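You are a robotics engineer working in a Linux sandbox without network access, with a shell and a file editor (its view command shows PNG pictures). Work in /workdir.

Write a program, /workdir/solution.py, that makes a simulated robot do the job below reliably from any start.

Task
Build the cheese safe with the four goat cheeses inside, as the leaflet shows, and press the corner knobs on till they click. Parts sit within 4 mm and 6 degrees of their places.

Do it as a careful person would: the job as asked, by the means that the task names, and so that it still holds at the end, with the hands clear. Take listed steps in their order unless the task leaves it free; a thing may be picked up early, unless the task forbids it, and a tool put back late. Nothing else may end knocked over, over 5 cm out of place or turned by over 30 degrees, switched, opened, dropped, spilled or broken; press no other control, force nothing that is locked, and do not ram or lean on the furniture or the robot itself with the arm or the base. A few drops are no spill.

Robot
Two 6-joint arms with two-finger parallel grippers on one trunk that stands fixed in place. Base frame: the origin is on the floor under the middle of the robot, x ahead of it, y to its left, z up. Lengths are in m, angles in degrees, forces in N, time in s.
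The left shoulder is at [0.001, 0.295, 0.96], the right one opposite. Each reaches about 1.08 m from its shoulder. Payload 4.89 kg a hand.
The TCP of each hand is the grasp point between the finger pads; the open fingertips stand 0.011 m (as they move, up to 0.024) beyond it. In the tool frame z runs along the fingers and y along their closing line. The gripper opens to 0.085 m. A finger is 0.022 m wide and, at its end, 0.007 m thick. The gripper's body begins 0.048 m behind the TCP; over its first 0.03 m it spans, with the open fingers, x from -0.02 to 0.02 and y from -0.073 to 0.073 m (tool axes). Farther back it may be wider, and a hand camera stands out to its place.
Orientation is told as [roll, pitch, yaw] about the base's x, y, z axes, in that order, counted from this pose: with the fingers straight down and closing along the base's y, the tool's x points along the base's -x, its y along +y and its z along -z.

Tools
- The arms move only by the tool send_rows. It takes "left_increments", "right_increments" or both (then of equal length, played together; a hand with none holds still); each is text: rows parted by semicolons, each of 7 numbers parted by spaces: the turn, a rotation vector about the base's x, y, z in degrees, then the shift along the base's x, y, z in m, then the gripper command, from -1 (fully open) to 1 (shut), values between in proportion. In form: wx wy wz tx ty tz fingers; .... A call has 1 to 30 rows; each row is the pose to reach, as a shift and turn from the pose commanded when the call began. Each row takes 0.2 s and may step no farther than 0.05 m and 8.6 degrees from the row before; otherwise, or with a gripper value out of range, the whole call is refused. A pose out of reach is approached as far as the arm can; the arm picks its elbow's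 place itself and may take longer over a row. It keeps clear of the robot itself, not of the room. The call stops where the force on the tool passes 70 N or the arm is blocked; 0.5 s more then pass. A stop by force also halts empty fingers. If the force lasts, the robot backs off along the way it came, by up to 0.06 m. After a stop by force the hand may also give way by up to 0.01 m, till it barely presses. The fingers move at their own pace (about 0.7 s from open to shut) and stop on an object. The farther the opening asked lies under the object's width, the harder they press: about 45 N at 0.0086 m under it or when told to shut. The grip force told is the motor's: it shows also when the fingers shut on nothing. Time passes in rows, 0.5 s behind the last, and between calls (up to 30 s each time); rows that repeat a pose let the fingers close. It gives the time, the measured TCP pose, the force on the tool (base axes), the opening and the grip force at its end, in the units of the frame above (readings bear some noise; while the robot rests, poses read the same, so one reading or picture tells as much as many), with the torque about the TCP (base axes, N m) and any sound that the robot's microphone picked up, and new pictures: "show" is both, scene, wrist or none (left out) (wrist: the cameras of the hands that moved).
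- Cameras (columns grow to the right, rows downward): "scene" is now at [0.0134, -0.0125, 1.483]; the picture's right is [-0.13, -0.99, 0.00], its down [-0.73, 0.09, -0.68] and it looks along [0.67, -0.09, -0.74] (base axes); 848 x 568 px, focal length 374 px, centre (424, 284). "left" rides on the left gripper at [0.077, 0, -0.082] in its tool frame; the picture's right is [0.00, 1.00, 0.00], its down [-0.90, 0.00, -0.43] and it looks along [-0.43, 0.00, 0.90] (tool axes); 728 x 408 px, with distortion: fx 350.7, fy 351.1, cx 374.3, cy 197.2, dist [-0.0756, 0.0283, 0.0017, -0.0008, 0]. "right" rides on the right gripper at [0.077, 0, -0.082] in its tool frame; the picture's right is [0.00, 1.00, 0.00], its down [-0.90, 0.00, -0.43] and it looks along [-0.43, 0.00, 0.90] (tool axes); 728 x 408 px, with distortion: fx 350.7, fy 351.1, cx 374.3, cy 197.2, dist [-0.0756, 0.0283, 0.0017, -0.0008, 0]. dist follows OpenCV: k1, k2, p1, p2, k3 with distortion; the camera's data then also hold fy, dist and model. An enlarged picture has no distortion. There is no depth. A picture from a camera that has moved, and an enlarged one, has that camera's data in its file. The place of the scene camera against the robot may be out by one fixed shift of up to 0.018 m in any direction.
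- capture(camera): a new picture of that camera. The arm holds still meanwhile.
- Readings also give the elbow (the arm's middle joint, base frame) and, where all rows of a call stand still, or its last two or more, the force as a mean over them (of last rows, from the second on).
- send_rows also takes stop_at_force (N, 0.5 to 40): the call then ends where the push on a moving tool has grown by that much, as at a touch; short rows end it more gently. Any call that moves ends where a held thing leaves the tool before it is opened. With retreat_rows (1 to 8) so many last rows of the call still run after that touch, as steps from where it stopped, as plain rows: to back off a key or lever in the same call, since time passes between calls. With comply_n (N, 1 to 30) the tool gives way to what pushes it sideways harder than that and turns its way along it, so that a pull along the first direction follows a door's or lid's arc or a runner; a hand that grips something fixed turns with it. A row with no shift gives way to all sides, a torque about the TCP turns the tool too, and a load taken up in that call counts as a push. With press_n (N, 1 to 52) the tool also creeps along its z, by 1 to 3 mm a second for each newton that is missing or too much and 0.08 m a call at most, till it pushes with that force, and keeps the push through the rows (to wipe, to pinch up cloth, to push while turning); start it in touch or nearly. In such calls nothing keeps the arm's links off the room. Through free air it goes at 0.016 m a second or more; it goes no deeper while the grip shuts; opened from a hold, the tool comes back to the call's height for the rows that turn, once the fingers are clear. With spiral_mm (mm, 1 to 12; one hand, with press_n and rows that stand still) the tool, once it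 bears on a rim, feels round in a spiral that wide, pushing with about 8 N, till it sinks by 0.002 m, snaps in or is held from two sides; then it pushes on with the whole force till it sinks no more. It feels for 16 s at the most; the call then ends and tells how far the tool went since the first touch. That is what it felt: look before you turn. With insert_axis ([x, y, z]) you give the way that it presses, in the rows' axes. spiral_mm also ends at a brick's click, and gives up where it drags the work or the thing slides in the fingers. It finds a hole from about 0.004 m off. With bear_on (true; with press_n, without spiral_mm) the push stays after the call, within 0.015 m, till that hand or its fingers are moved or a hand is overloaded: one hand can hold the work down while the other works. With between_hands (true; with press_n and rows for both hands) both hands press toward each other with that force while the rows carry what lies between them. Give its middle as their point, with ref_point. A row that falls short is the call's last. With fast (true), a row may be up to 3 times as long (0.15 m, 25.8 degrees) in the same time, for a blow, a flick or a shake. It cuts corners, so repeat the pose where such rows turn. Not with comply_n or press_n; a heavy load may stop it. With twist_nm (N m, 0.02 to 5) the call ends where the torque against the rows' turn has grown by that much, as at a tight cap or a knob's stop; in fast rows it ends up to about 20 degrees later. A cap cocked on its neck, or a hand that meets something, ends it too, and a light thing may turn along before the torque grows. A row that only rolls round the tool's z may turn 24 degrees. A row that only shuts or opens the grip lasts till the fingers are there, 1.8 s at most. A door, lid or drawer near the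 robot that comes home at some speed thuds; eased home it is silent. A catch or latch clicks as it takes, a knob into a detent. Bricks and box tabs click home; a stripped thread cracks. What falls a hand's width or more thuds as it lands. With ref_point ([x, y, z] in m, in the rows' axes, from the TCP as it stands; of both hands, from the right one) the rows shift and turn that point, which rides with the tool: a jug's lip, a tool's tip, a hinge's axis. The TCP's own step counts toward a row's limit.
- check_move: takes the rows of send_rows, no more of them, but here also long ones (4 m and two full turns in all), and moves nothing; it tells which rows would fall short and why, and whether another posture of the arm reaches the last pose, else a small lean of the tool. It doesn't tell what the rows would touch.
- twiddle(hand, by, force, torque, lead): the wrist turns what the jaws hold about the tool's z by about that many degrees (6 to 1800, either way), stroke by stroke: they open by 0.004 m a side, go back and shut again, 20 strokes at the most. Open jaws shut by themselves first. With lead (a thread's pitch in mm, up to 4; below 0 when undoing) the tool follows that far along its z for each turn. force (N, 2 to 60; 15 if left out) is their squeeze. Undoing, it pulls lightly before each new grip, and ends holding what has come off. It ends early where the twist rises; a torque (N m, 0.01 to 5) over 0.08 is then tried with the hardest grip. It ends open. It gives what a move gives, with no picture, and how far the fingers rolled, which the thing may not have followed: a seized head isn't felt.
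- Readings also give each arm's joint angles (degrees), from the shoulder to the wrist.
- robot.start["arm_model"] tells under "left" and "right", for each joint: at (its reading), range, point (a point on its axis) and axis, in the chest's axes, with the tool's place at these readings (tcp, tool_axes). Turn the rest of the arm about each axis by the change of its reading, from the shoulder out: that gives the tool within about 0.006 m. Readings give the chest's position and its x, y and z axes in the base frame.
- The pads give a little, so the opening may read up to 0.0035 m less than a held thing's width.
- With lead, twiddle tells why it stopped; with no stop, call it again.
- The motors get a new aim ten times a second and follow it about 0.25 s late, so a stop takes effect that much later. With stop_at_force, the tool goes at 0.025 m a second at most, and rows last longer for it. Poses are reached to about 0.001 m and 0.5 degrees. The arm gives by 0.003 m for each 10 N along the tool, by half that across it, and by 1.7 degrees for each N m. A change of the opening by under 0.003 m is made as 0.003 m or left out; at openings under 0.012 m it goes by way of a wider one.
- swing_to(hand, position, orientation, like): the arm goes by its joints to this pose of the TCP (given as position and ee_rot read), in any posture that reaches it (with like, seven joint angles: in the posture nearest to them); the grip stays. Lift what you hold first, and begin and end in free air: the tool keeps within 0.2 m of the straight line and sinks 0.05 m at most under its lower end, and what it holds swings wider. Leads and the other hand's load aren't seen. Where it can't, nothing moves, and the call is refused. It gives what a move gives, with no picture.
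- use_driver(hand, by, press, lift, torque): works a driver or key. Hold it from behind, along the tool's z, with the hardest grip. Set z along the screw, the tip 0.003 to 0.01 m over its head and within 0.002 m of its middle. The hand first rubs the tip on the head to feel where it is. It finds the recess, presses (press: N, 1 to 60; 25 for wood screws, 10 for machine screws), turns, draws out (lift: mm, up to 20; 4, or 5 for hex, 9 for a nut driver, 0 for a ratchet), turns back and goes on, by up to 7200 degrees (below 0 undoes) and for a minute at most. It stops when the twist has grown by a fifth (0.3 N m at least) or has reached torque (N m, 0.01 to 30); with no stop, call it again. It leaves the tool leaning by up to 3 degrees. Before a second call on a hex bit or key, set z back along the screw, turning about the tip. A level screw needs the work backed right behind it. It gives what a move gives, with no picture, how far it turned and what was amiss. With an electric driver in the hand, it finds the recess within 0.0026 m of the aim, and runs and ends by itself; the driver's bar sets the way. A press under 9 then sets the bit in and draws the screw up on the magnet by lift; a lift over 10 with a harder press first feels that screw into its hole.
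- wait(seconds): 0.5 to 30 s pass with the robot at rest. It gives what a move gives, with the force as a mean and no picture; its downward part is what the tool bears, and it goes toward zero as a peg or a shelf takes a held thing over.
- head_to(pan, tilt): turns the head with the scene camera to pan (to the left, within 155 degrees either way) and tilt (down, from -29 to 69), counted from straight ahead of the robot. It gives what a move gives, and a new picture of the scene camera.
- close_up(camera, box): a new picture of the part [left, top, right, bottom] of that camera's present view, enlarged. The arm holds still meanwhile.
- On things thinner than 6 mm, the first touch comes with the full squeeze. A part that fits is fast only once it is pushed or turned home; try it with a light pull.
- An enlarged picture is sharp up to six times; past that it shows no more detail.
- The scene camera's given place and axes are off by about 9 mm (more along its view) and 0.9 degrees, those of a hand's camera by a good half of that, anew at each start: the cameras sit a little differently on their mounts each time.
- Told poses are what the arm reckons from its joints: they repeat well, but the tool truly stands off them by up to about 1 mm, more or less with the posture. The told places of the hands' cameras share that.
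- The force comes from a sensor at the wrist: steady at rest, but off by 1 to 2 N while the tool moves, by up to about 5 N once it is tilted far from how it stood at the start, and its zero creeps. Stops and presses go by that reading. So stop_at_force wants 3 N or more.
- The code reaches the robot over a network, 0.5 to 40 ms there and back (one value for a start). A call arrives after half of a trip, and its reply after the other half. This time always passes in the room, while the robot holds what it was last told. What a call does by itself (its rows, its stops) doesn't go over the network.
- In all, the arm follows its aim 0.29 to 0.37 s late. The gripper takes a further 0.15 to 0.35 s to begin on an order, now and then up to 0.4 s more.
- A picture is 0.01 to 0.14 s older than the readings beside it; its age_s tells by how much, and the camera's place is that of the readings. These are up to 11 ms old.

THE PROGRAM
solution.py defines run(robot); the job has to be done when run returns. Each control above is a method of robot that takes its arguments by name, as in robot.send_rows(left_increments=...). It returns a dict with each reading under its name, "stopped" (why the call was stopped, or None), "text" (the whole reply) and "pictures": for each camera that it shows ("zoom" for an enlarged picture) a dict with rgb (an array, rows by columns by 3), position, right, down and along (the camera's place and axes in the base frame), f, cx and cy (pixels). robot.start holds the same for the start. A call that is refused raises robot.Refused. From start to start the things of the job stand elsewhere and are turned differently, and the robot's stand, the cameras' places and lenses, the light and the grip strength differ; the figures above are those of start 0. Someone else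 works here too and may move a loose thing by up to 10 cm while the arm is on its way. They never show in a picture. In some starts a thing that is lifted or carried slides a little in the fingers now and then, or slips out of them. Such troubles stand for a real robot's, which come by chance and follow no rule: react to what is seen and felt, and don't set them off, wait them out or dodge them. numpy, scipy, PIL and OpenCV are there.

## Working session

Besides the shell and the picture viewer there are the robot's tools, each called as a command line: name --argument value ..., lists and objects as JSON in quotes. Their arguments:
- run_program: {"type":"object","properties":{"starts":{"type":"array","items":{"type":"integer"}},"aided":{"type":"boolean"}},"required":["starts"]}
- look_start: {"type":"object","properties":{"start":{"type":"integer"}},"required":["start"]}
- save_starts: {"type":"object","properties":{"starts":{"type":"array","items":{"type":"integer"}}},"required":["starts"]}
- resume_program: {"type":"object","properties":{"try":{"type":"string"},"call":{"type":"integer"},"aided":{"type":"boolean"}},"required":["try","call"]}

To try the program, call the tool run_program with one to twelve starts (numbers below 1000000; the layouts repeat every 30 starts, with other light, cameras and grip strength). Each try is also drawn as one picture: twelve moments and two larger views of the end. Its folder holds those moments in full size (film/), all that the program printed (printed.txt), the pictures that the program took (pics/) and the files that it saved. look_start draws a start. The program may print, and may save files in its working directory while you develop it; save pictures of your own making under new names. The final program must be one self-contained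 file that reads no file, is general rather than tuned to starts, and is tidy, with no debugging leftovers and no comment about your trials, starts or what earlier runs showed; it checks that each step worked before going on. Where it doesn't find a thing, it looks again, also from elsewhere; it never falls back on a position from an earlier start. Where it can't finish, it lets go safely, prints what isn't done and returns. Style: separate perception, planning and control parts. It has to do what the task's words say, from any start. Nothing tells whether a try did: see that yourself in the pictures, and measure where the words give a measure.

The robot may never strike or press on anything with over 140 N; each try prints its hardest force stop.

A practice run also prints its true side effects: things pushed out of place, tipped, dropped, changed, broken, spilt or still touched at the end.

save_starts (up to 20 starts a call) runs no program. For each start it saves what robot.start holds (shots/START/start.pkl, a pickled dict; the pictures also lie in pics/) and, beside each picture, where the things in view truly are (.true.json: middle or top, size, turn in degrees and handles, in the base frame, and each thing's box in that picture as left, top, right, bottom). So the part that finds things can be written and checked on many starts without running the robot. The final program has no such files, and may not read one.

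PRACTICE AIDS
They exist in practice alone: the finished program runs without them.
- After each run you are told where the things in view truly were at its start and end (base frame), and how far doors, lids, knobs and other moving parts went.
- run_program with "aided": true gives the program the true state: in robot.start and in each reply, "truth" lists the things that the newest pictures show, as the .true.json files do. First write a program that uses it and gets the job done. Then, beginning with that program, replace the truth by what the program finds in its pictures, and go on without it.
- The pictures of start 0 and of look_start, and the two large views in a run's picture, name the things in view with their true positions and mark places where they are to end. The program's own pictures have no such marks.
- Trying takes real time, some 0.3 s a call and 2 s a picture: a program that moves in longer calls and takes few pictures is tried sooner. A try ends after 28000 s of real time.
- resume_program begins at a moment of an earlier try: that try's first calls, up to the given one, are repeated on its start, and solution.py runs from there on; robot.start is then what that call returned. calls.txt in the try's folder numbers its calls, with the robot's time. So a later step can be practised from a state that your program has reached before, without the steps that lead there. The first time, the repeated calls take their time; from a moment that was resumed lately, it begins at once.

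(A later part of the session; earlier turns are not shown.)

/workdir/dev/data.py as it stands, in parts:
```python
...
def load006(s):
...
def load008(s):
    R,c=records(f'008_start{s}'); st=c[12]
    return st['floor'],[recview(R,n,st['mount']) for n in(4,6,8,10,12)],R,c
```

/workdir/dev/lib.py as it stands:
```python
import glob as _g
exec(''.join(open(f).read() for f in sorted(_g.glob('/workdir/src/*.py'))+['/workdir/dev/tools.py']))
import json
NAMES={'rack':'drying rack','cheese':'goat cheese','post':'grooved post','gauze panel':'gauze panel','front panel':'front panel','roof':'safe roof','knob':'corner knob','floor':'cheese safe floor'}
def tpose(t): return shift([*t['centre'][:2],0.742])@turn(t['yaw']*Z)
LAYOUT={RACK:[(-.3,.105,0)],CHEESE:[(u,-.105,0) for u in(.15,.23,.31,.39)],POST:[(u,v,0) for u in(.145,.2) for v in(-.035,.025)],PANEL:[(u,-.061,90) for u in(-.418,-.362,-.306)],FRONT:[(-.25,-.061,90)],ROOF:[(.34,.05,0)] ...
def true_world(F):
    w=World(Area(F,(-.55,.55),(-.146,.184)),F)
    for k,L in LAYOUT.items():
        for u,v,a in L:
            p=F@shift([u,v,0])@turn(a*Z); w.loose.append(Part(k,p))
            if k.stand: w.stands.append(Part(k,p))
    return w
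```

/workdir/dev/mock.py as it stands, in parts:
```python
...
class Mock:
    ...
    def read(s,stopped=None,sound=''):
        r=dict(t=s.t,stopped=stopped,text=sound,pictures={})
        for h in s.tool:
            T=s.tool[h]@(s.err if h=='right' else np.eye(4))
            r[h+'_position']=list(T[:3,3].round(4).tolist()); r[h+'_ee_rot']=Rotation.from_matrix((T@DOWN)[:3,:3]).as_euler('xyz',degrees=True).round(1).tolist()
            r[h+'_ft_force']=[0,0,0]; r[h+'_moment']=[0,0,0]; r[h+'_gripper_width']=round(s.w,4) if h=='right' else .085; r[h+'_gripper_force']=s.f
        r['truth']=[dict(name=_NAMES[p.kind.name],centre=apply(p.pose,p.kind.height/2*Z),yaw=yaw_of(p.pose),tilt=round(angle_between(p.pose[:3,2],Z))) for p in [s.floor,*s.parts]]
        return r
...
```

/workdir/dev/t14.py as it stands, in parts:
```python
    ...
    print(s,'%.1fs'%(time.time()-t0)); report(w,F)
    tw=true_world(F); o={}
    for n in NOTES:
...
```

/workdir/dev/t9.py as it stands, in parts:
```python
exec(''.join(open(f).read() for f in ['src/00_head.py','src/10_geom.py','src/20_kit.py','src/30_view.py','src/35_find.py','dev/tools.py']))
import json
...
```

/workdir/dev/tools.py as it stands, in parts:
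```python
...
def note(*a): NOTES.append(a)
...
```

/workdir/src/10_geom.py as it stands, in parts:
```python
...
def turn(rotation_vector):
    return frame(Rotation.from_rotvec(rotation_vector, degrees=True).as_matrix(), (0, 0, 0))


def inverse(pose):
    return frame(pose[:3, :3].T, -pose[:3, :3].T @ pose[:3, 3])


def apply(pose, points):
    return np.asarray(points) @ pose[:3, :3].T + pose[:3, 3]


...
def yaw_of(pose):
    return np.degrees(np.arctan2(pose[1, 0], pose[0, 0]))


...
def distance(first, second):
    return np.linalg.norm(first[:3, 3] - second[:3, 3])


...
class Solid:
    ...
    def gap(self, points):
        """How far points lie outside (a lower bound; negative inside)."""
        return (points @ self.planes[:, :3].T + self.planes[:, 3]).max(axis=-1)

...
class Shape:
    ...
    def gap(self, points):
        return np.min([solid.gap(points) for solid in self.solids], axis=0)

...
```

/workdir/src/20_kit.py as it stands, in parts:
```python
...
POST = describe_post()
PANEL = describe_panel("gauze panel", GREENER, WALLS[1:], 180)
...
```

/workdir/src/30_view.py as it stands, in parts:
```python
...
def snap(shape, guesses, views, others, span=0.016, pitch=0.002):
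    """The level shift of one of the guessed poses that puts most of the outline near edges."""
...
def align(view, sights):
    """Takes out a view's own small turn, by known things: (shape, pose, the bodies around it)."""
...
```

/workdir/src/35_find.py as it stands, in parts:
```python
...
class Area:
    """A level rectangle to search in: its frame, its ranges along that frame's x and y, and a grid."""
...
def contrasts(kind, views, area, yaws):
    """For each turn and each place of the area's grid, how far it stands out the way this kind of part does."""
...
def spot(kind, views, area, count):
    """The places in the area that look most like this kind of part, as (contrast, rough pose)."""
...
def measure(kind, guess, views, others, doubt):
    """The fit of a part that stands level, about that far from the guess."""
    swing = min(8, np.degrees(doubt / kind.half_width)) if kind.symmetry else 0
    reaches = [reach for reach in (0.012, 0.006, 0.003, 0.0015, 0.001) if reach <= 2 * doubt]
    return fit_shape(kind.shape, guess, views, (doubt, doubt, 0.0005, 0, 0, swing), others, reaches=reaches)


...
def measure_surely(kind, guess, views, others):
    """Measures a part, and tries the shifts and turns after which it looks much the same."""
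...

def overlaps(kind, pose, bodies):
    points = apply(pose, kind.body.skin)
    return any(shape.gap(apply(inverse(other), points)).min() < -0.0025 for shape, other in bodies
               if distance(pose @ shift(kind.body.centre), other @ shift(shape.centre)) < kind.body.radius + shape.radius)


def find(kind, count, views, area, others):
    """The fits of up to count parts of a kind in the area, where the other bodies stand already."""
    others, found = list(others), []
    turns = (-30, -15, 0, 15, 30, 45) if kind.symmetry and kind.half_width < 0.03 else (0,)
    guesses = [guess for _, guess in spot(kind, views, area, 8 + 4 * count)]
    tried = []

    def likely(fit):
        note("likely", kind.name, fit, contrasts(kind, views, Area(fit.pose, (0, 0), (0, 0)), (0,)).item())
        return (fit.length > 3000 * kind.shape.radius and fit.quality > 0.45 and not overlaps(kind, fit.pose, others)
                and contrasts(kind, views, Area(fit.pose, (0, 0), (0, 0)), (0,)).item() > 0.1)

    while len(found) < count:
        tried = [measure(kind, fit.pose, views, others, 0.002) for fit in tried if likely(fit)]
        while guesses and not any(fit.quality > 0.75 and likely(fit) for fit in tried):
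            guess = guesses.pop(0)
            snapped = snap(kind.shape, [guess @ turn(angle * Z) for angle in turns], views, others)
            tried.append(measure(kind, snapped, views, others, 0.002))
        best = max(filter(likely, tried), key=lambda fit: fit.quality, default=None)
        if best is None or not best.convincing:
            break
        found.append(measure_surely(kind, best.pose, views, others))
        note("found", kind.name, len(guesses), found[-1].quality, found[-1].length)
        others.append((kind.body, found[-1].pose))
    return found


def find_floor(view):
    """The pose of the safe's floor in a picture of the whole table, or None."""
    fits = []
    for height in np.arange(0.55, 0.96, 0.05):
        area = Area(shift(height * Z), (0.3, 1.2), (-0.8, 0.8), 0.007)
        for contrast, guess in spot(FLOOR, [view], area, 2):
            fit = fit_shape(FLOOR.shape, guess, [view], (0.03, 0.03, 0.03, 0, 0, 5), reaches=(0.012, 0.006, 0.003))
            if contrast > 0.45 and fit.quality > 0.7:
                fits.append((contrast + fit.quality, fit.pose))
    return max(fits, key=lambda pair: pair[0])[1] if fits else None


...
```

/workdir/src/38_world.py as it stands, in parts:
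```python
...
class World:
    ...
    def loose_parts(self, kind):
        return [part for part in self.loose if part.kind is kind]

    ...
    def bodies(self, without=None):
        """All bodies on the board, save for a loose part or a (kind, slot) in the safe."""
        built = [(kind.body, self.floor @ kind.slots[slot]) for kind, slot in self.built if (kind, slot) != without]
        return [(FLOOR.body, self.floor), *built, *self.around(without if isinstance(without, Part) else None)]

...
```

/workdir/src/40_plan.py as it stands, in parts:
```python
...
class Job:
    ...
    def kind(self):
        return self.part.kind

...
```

```bash
cd /workdir; python - <<'E'
s=open('src/35_find.py').read()
s=s.replace('''    guesses = [guess for _, guess in spot(kind, views, area, 8 + 4 * count)]
    tried = []
''','''    guesses = (guess for _, guess in spot(kind, views, area, 300) if not taken(apply(guess, kind.body.centre), others))
    guesses, tried = itertools.islice(guesses, 8 + 4 * count), []
''')
s=s.replace('''        while guesses and not any(fit.quality > 0.75 and likely(fit) for fit in tried):
            guess = guesses.pop(0)
            snapped = snap(kind.shape, [guess @ turn(angle * Z) for angle in turns], views, others)
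            tried.append(measure(kind, snapped, views, others, 0.002))
''','''        for guess in guesses:
            snapped = snap(kind.shape, [guess @ turn(angle * Z) for angle in turns], views, others)
            tried.append(measure(kind, snapped, views, others, 0.002))
            if tried[-1].quality > 0.72 and likely(tried[-1]):
                break
''').replace('len(guesses), found','len(tried), found')
s=s.replace('''def overlaps(''','''def taken(point, bodies):
    return any(shape.gap(apply(inverse(pose), point)) < 0.009 for shape, pose in bodies)


def overlaps(''')
open('src/35_find.py','w').write(s)
E
python dev/t14.py | grep -v "^  \(roof\|rack\|cheese\|knob\) *[^!M]*$"
```

```text
201 9.8s
  front  [0.77 1mm -0]  [[0.0, 0.0]]
  gauze  [0.89 1mm 0] [0.89 1mm 0] [0.83 1mm -0]  
  post   [0.83 1mm 1] [0.86 1mm 0] [0.85 1mm -0] [0.83 1mm 1]  
     {'roof': 0.49, 'rack': 0.65, 'chees': 0.79, 'front': 0.52, 'gauze': 0.41, 'post': 0.26, 'knob': 0.79} {'post': [(-0.07, 0.7)]}
202 10.4s
  front  [0.78 1mm -0]  [[0.0, 0.0]]
  gauze  !![0.85 12mm 0] [0.87 1mm -0] [0.76 1mm -0]  
  post   [0.93 1mm -1] [0.85 1mm -1] [0.87 1mm 1] [0.83 1mm 1]  
     {'roof': 0.53, 'rack': 0.61, 'chees': 0.71, 'front': 0.49, 'gauze': 0.43, 'post': 0.37, 'knob': 0.81} {'gauze': [(0.35, 0.83)], 'post': [(-0.02, 0.61)]}
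203 10.9s
  front  [0.76 2mm -0]  [[0.0, 0.0]]
  gauze  [0.89 1mm 0] [0.87 1mm -0] [0.83 1mm -0]  
  post   [0.76 1mm 0] [0.80 1mm -0] [0.80 1mm -1] MISSING 
     {'roof': 0.46, 'rack': 0.68, 'chees': 0.82, 'front': 0.52, 'gauze': 0.42, 'post': 0.3, 'knob': 0.81} {'front': [(0.2, 0.64), (0.28, 0.61)]}
101 6.4s
  front  [0.75 1mm -0]  [[np.float64(0.36), 0.0]]
  gauze  [0.93 1mm -0] [0.86 1mm -0] [0.77 1mm -0]  
  post   [0.87 1mm -1] [0.86 1mm -1] [0.75 1mm -1] [0.86 1mm 1]  
     {'roof': 0.58, 'rack': 0.69, 'chees': 0.79, 'front': 0.45, 'gauze': 0.48, 'post': 0.25, 'knob': 0.84} {}
102 6.5s
  front  [0.76 1mm -0]  [[0.0, 0.0]]
  gauze  [0.94 2mm -0] [0.87 1mm 0] [0.81 2mm 0]  
  post   [0.88 1mm 0] [0.95 1mm -0] [0.94 1mm 1] [0.92 1mm -0]  
     {'roof': 0.51, 'rack': 0.56, 'chees': 0.77, 'front': 0.47, 'gauze': 0.49, 'post': 0.34, 'knob': 0.84} {}
103 7.0s
  front  [0.72 1mm -0]  [[np.float64(0.35), 0.0]]
  gauze  [0.88 0mm -0] [0.87 1mm -0] MISSING 
  post   [0.85 1mm -1] [0.88 1mm -1] [0.87 1mm -1] [0.84 1mm -1]  
     {'roof': 0.56, 'rack': 0.78, 'chees': 0.73, 'front': 0.45, 'gauze': 0.57, 'post': 0.19, 'knob': 0.76} {'front': [(0.18, 0.57), (0.19, 0.56)]}
104 6.3s
  front  [0.76 2mm -0]  [[0.0, 0.0]]
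  gauze  [0.89 1mm -0] [0.83 1mm -0] [0.75 1mm -0]  
  post   [0.85 1mm -1] [0.94 1mm -0] [0.93 1mm 1] [0.93 1mm -1]  
     {'roof': 0.54, 'rack': 0.55, 'chees': 0.8, 'front': 0.44, 'gauze': 0.52, 'post': 0.31, 'knob': 0.81} {}
105 7.0s
  front  [0.73 1mm -0]  [[np.float64(0.36), 0.0]]
  gauze  [0.88 1mm -0] [0.85 0mm -0] [0.72 1mm -0]  
  post   [0.74 1mm -1] [0.82 1mm -1] [0.81 1mm -2] MISSING 
     {'roof': 0.57, 'rack': 0.66, 'chees': 0.77, 'front': 0.45, 'gauze': 0.47, 'post': 0.26, 'knob': 0.81} {}
106 7.2s
  front  [0.75 1mm -0]  [[0.0, 0.0]]
  gauze  [0.89 1mm 0] [0.85 2mm -0] [0.73 2mm -0]  
  post   [0.92 1mm -0] [0.85 1mm -0] [0.92 1mm 1] [0.87 1mm -1]  
     {'roof': 0.58, 'rack': 0.68, 'chees': 0.8, 'front': 0.47, 'gauze': 0.47, 'post': 0.31, 'knob': 0.83} {'gauze': [(0.47, 0.62), (0.47, 0.64)]}
```

```bash
cd /workdir; cat > dev/t15.py <<'E'
exec(open('/workdir/dev/data.py').read())
ims=[]
for s,k in ((203,POST),(105,POST),(103,PANEL)):
    F,V=(load006(s) if s<200 else load008(s))[:2]
    w=true_world(F); w.align(V); P=w.loose_parts(k); T=[p.pose for p in P]
    print(s,k.name,'true fits',['%.2f'%measure(k,p.pose,V,w.bodies(p),0.002).quality for p in P],['%.2f'%contrasts(k,V,Area(p.pose,(0,0),(0,0)),(0,)).item() for p in P])
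    w.loose=[p for p in w.loose if p.kind is not k]; w.stands=[p for p in w.stands if p.kind is not k]
    for i,(c,g) in enumerate(spot(k,V,Area(F,(-.55,.55),(-.186,.244)),80)):
        d=[distance(g,t) for t in T]
        if min(d)>0.035: continue
        sn=snap(k.shape,[g@turn(a*Z) for a in ((-30,-15,0,15,30,45) if k is POST else (0,))],V,w.bodies())
        f=measure(k,sn,V,w.bodies(),0.002)
        print('  ',i,'%.2f'%c,'#',np.argmin(d),'d %.0f'%(1000*min(d)),'snap %.0f yaw %.0f'%(1000*min(distance(sn,t) for t in T),yaw_of(inverse(T[0])@sn)),'q %.2f/%.0f d %.0f'%(f.quality,f.length,1000*min(distance(f.pose,t) for t in T)),taken(apply(g,k.body.centre),w.bodies()))
E
python dev/t15.py
```

```text
203 post true fits ['0.78', '0.76', '0.79', '0.80'] ['0.33', '0.41', '0.30', '0.33']
   0 0.48 # 1 d 2 snap 1 yaw 90 q 0.57/1857 d 1 False
   1 0.40 # 0 d 3 snap 0 yaw 90 q 0.60/2052 d 1 False
   4 0.36 # 3 d 2 snap 0 yaw 0 q 0.71/1638 d 1 False
   7 0.32 # 2 d 4 snap 1 yaw 90 q 0.58/2055 d 1 False
105 post true fits ['0.83', '0.82', '0.73', '0.78'] ['0.38', '0.27', '0.29', '0.38']
   0 0.40 # 3 d 3 snap 1 yaw -0 q 0.71/1044 d 1 False
   2 0.39 # 0 d 3 snap 0 yaw -0 q 0.83/915 d 1 False
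   5 0.35 # 2 d 2 snap 0 yaw 90 q 0.53/1455 d 1 False
   7 0.33 # 3 d 26 snap 20 yaw 60 q 0.33/1248 d 21 False
   9 0.32 # 1 d 2 snap 6 yaw 45 q 0.38/975 d 5 False
   10 0.32 # 1 d 15 snap 1 yaw -0 q 0.65/1152 d 1 False
   11 0.31 # 2 d 19 snap 22 yaw 90 q 0.42/1374 d 21 False
   13 0.30 # 0 d 22 snap 9 yaw -15 q 0.43/984 d 8 False
   19 0.27 # 3 d 33 snap 16 yaw 75 q 0.36/1383 d 17 False
   22 0.26 # 1 d 19 snap 28 yaw 45 q 0.40/1149 d 27 False
   46 0.22 # 1 d 33 snap 16 yaw -15 q 0.34/1164 d 17 False
103 gauze panel true fits ['0.88', '0.80', '0.87'] ['0.57', '0.41', '0.59']
   0 0.60 # 2 d 11 snap 1 yaw 0 q 0.87/537 d 0 False
   1 0.60 # 2 d 1 snap 1 yaw 0 q 0.87/537 d 0 False
   2 0.58 # 0 d 2 snap 0 yaw 0 q 0.88/1173 d 0 False
   3 0.46 # 1 d 14 snap 5 yaw -6 q 0.46/1089 d 3 False
   16 0.39 # 2 d 25 snap 28 yaw 24 q 0.22/921 d 28 False
   17 0.39 # 0 d 26 snap 34 yaw -30 q 0.31/1131 d 34 False
   18 0.39 # 0 d 24 snap 26 yaw 30 q 0.34/1089 d 26 False
   20 0.38 # 0 d 32 snap 16 yaw 0 q 0.62/1195 d 14 False
   21 0.38 # 0 d 25 snap 13 yaw 0 q 0.69/1161 d 13 False
   22 0.38 # 1 d 29 snap 31 yaw 30 q 0.22/930 d 33 False
   29 0.35 # 1 d 26 snap 6 yaw 6 q 0.35/1095 d 5 False
   32 0.34 # 0 d 23 snap 3 yaw 0 q 0.87/1173 d 0 False
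   35 0.34 # 0 d 27 snap 22 yaw 18 q 0.39/1119 d 22 False
   38 0.33 # 1 d 34 snap 24 yaw 30 q 0.26/1059 d 24 False
   39 0.33 # 2 d 23 snap 27 yaw -18 q 0.20/1020 d 26 False
   41 0.33 # 2 d 30 snap 20 yaw 24 q 0.20/936 d 20 False
```

```bash
cd /workdir; python - <<'E'
s=open('src/35_find.py').read()
a=s.index('def find(kind'); b=s.index('def find_floor')
s=s[:a]+'''def find(kind, count, views, area, others):
    """The fits of up to count parts of a kind in the area, where the other bodies stand already."""
    others, found = list(others), []
    turns = np.arange(-2, 3) * (3 if kind.half_width > 0.03 else 15) if kind.symmetry else (0,)
    guesses = (guess for _, guess in spot(kind, views, area, 300) if not taken(apply(guess, kind.body.centre), others))
    guesses, tried = itertools.islice(guesses, 8 + 4 * count), []

    def likely(fit):
        return (fit.length > 3000 * kind.shape.radius and fit.quality > 0.4 and not overlaps(kind, fit.pose, others)
                and contrasts(kind, views, Area(fit.pose, (0, 0), (0, 0)), (0,)).item() > 0.1)

    while len(found) < count:
        tried = [measure(kind, fit.pose, views, others, 0.002) for fit in tried if likely(fit)]
        for guess in guesses:
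            snapped = snap(kind.shape, [guess @ turn(angle * Z) for angle in turns], views, others)
            tried.append(measure(kind, snapped, views, others, 0.002))
            if tried[-1].quality > 0.7 and likely(tried[-1]):
                break
        best = max(filter(likely, tried), key=lambda fit: fit.quality, default=None)
        best = best and measure_surely(kind, best.pose, views, others)
        if best is None or not best.convincing:
            break
        note("found", kind.name, len(tried), best.quality, best.length)
        found.append(best)
        others.append((kind.body, best.pose))
    return found


'''+s[b:]
open('src/35_find.py','w').write(s)
s=open('dev/t14.py').read(); s=s[:s.index('    tw=true_world(F); o={}')]; open('dev/t14.py','w').write(s)
E
python dev/t14.py | grep -v "^  \(roof\|rack\|cheese\|knob\) *[^!M]*$"
```

```text
201 8.7s
  front  [0.77 1mm -0]  [[0.0, 0.0]]
  gauze  [0.89 1mm 0] [0.89 1mm 0] [0.83 1mm -0]  
  post   [0.83 1mm 1] [0.86 1mm 0] [0.85 1mm -0] [0.83 1mm 1]  
202 8.3s
  front  [0.78 1mm -0]  [[0.0, 0.0]]
  gauze  !![0.85 12mm 0] [0.87 1mm -0] [0.76 1mm -0]  
  post   [0.93 1mm -1] [0.85 1mm -1] [0.87 1mm 1] [0.83 1mm 1]  
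203 8.9s
  front  [0.76 2mm -0]  [[0.0, 0.0]]
  gauze  [0.89 1mm 0] [0.87 1mm -0] [0.83 1mm -0]  
  post   [0.82 1mm 0] [0.80 1mm -0] [0.80 1mm -1] [0.78 1mm 1]  
101 5.7s
  front  [0.75 1mm -0]  [[np.float64(0.36), 0.0]]
  gauze  [0.93 1mm -0] [0.86 1mm -0] [0.77 1mm -0]  
  post   [0.87 1mm -1] [0.86 1mm -1] [0.75 1mm -1] [0.86 1mm 1]  
102 4.8s
  front  [0.76 1mm -0]  [[0.0, 0.0]]
  gauze  [0.94 2mm -0] [0.87 1mm 0] [0.81 2mm 0]  
  post   [0.88 1mm 0] [0.95 1mm -0] [0.92 1mm -0] [0.94 1mm 1]  
103 5.4s
  front  [0.73 1mm -0]  [[np.float64(0.35), 0.0]]
  gauze  [0.88 0mm -0] [0.87 1mm -0] [0.79 0mm -0]  
  post   [0.85 1mm -1] [0.88 1mm -1] [0.84 1mm -2] [0.87 1mm -1]  
104 5.7s
  front  [0.76 2mm -0]  [[0.0, 0.0]]
  gauze  [0.89 1mm -0] [0.83 1mm -0] [0.75 1mm -0]  
  post   [0.85 1mm -1] [0.94 1mm -0] [0.93 1mm 1] [0.93 1mm -1]  
105 5.7s
  front  [0.73 1mm -0]  [[np.float64(0.36), 0.0]]
  gauze  [0.88 1mm -0] [0.85 0mm -0] [0.72 1mm -0]  
  post   [0.79 1mm -1] [0.82 1mm -1] [0.81 1mm -2] [0.73 1mm -1]  
106 5.5s
  front  [0.75 1mm -0]  [[0.0, 0.0]]
  gauze  [0.72 2mm -0] [0.89 1mm 0] [0.85 2mm -0]  
  post   [0.92 1mm -0] [0.85 1mm -0] [0.92 1mm 1] [0.87 1mm -1]  
```

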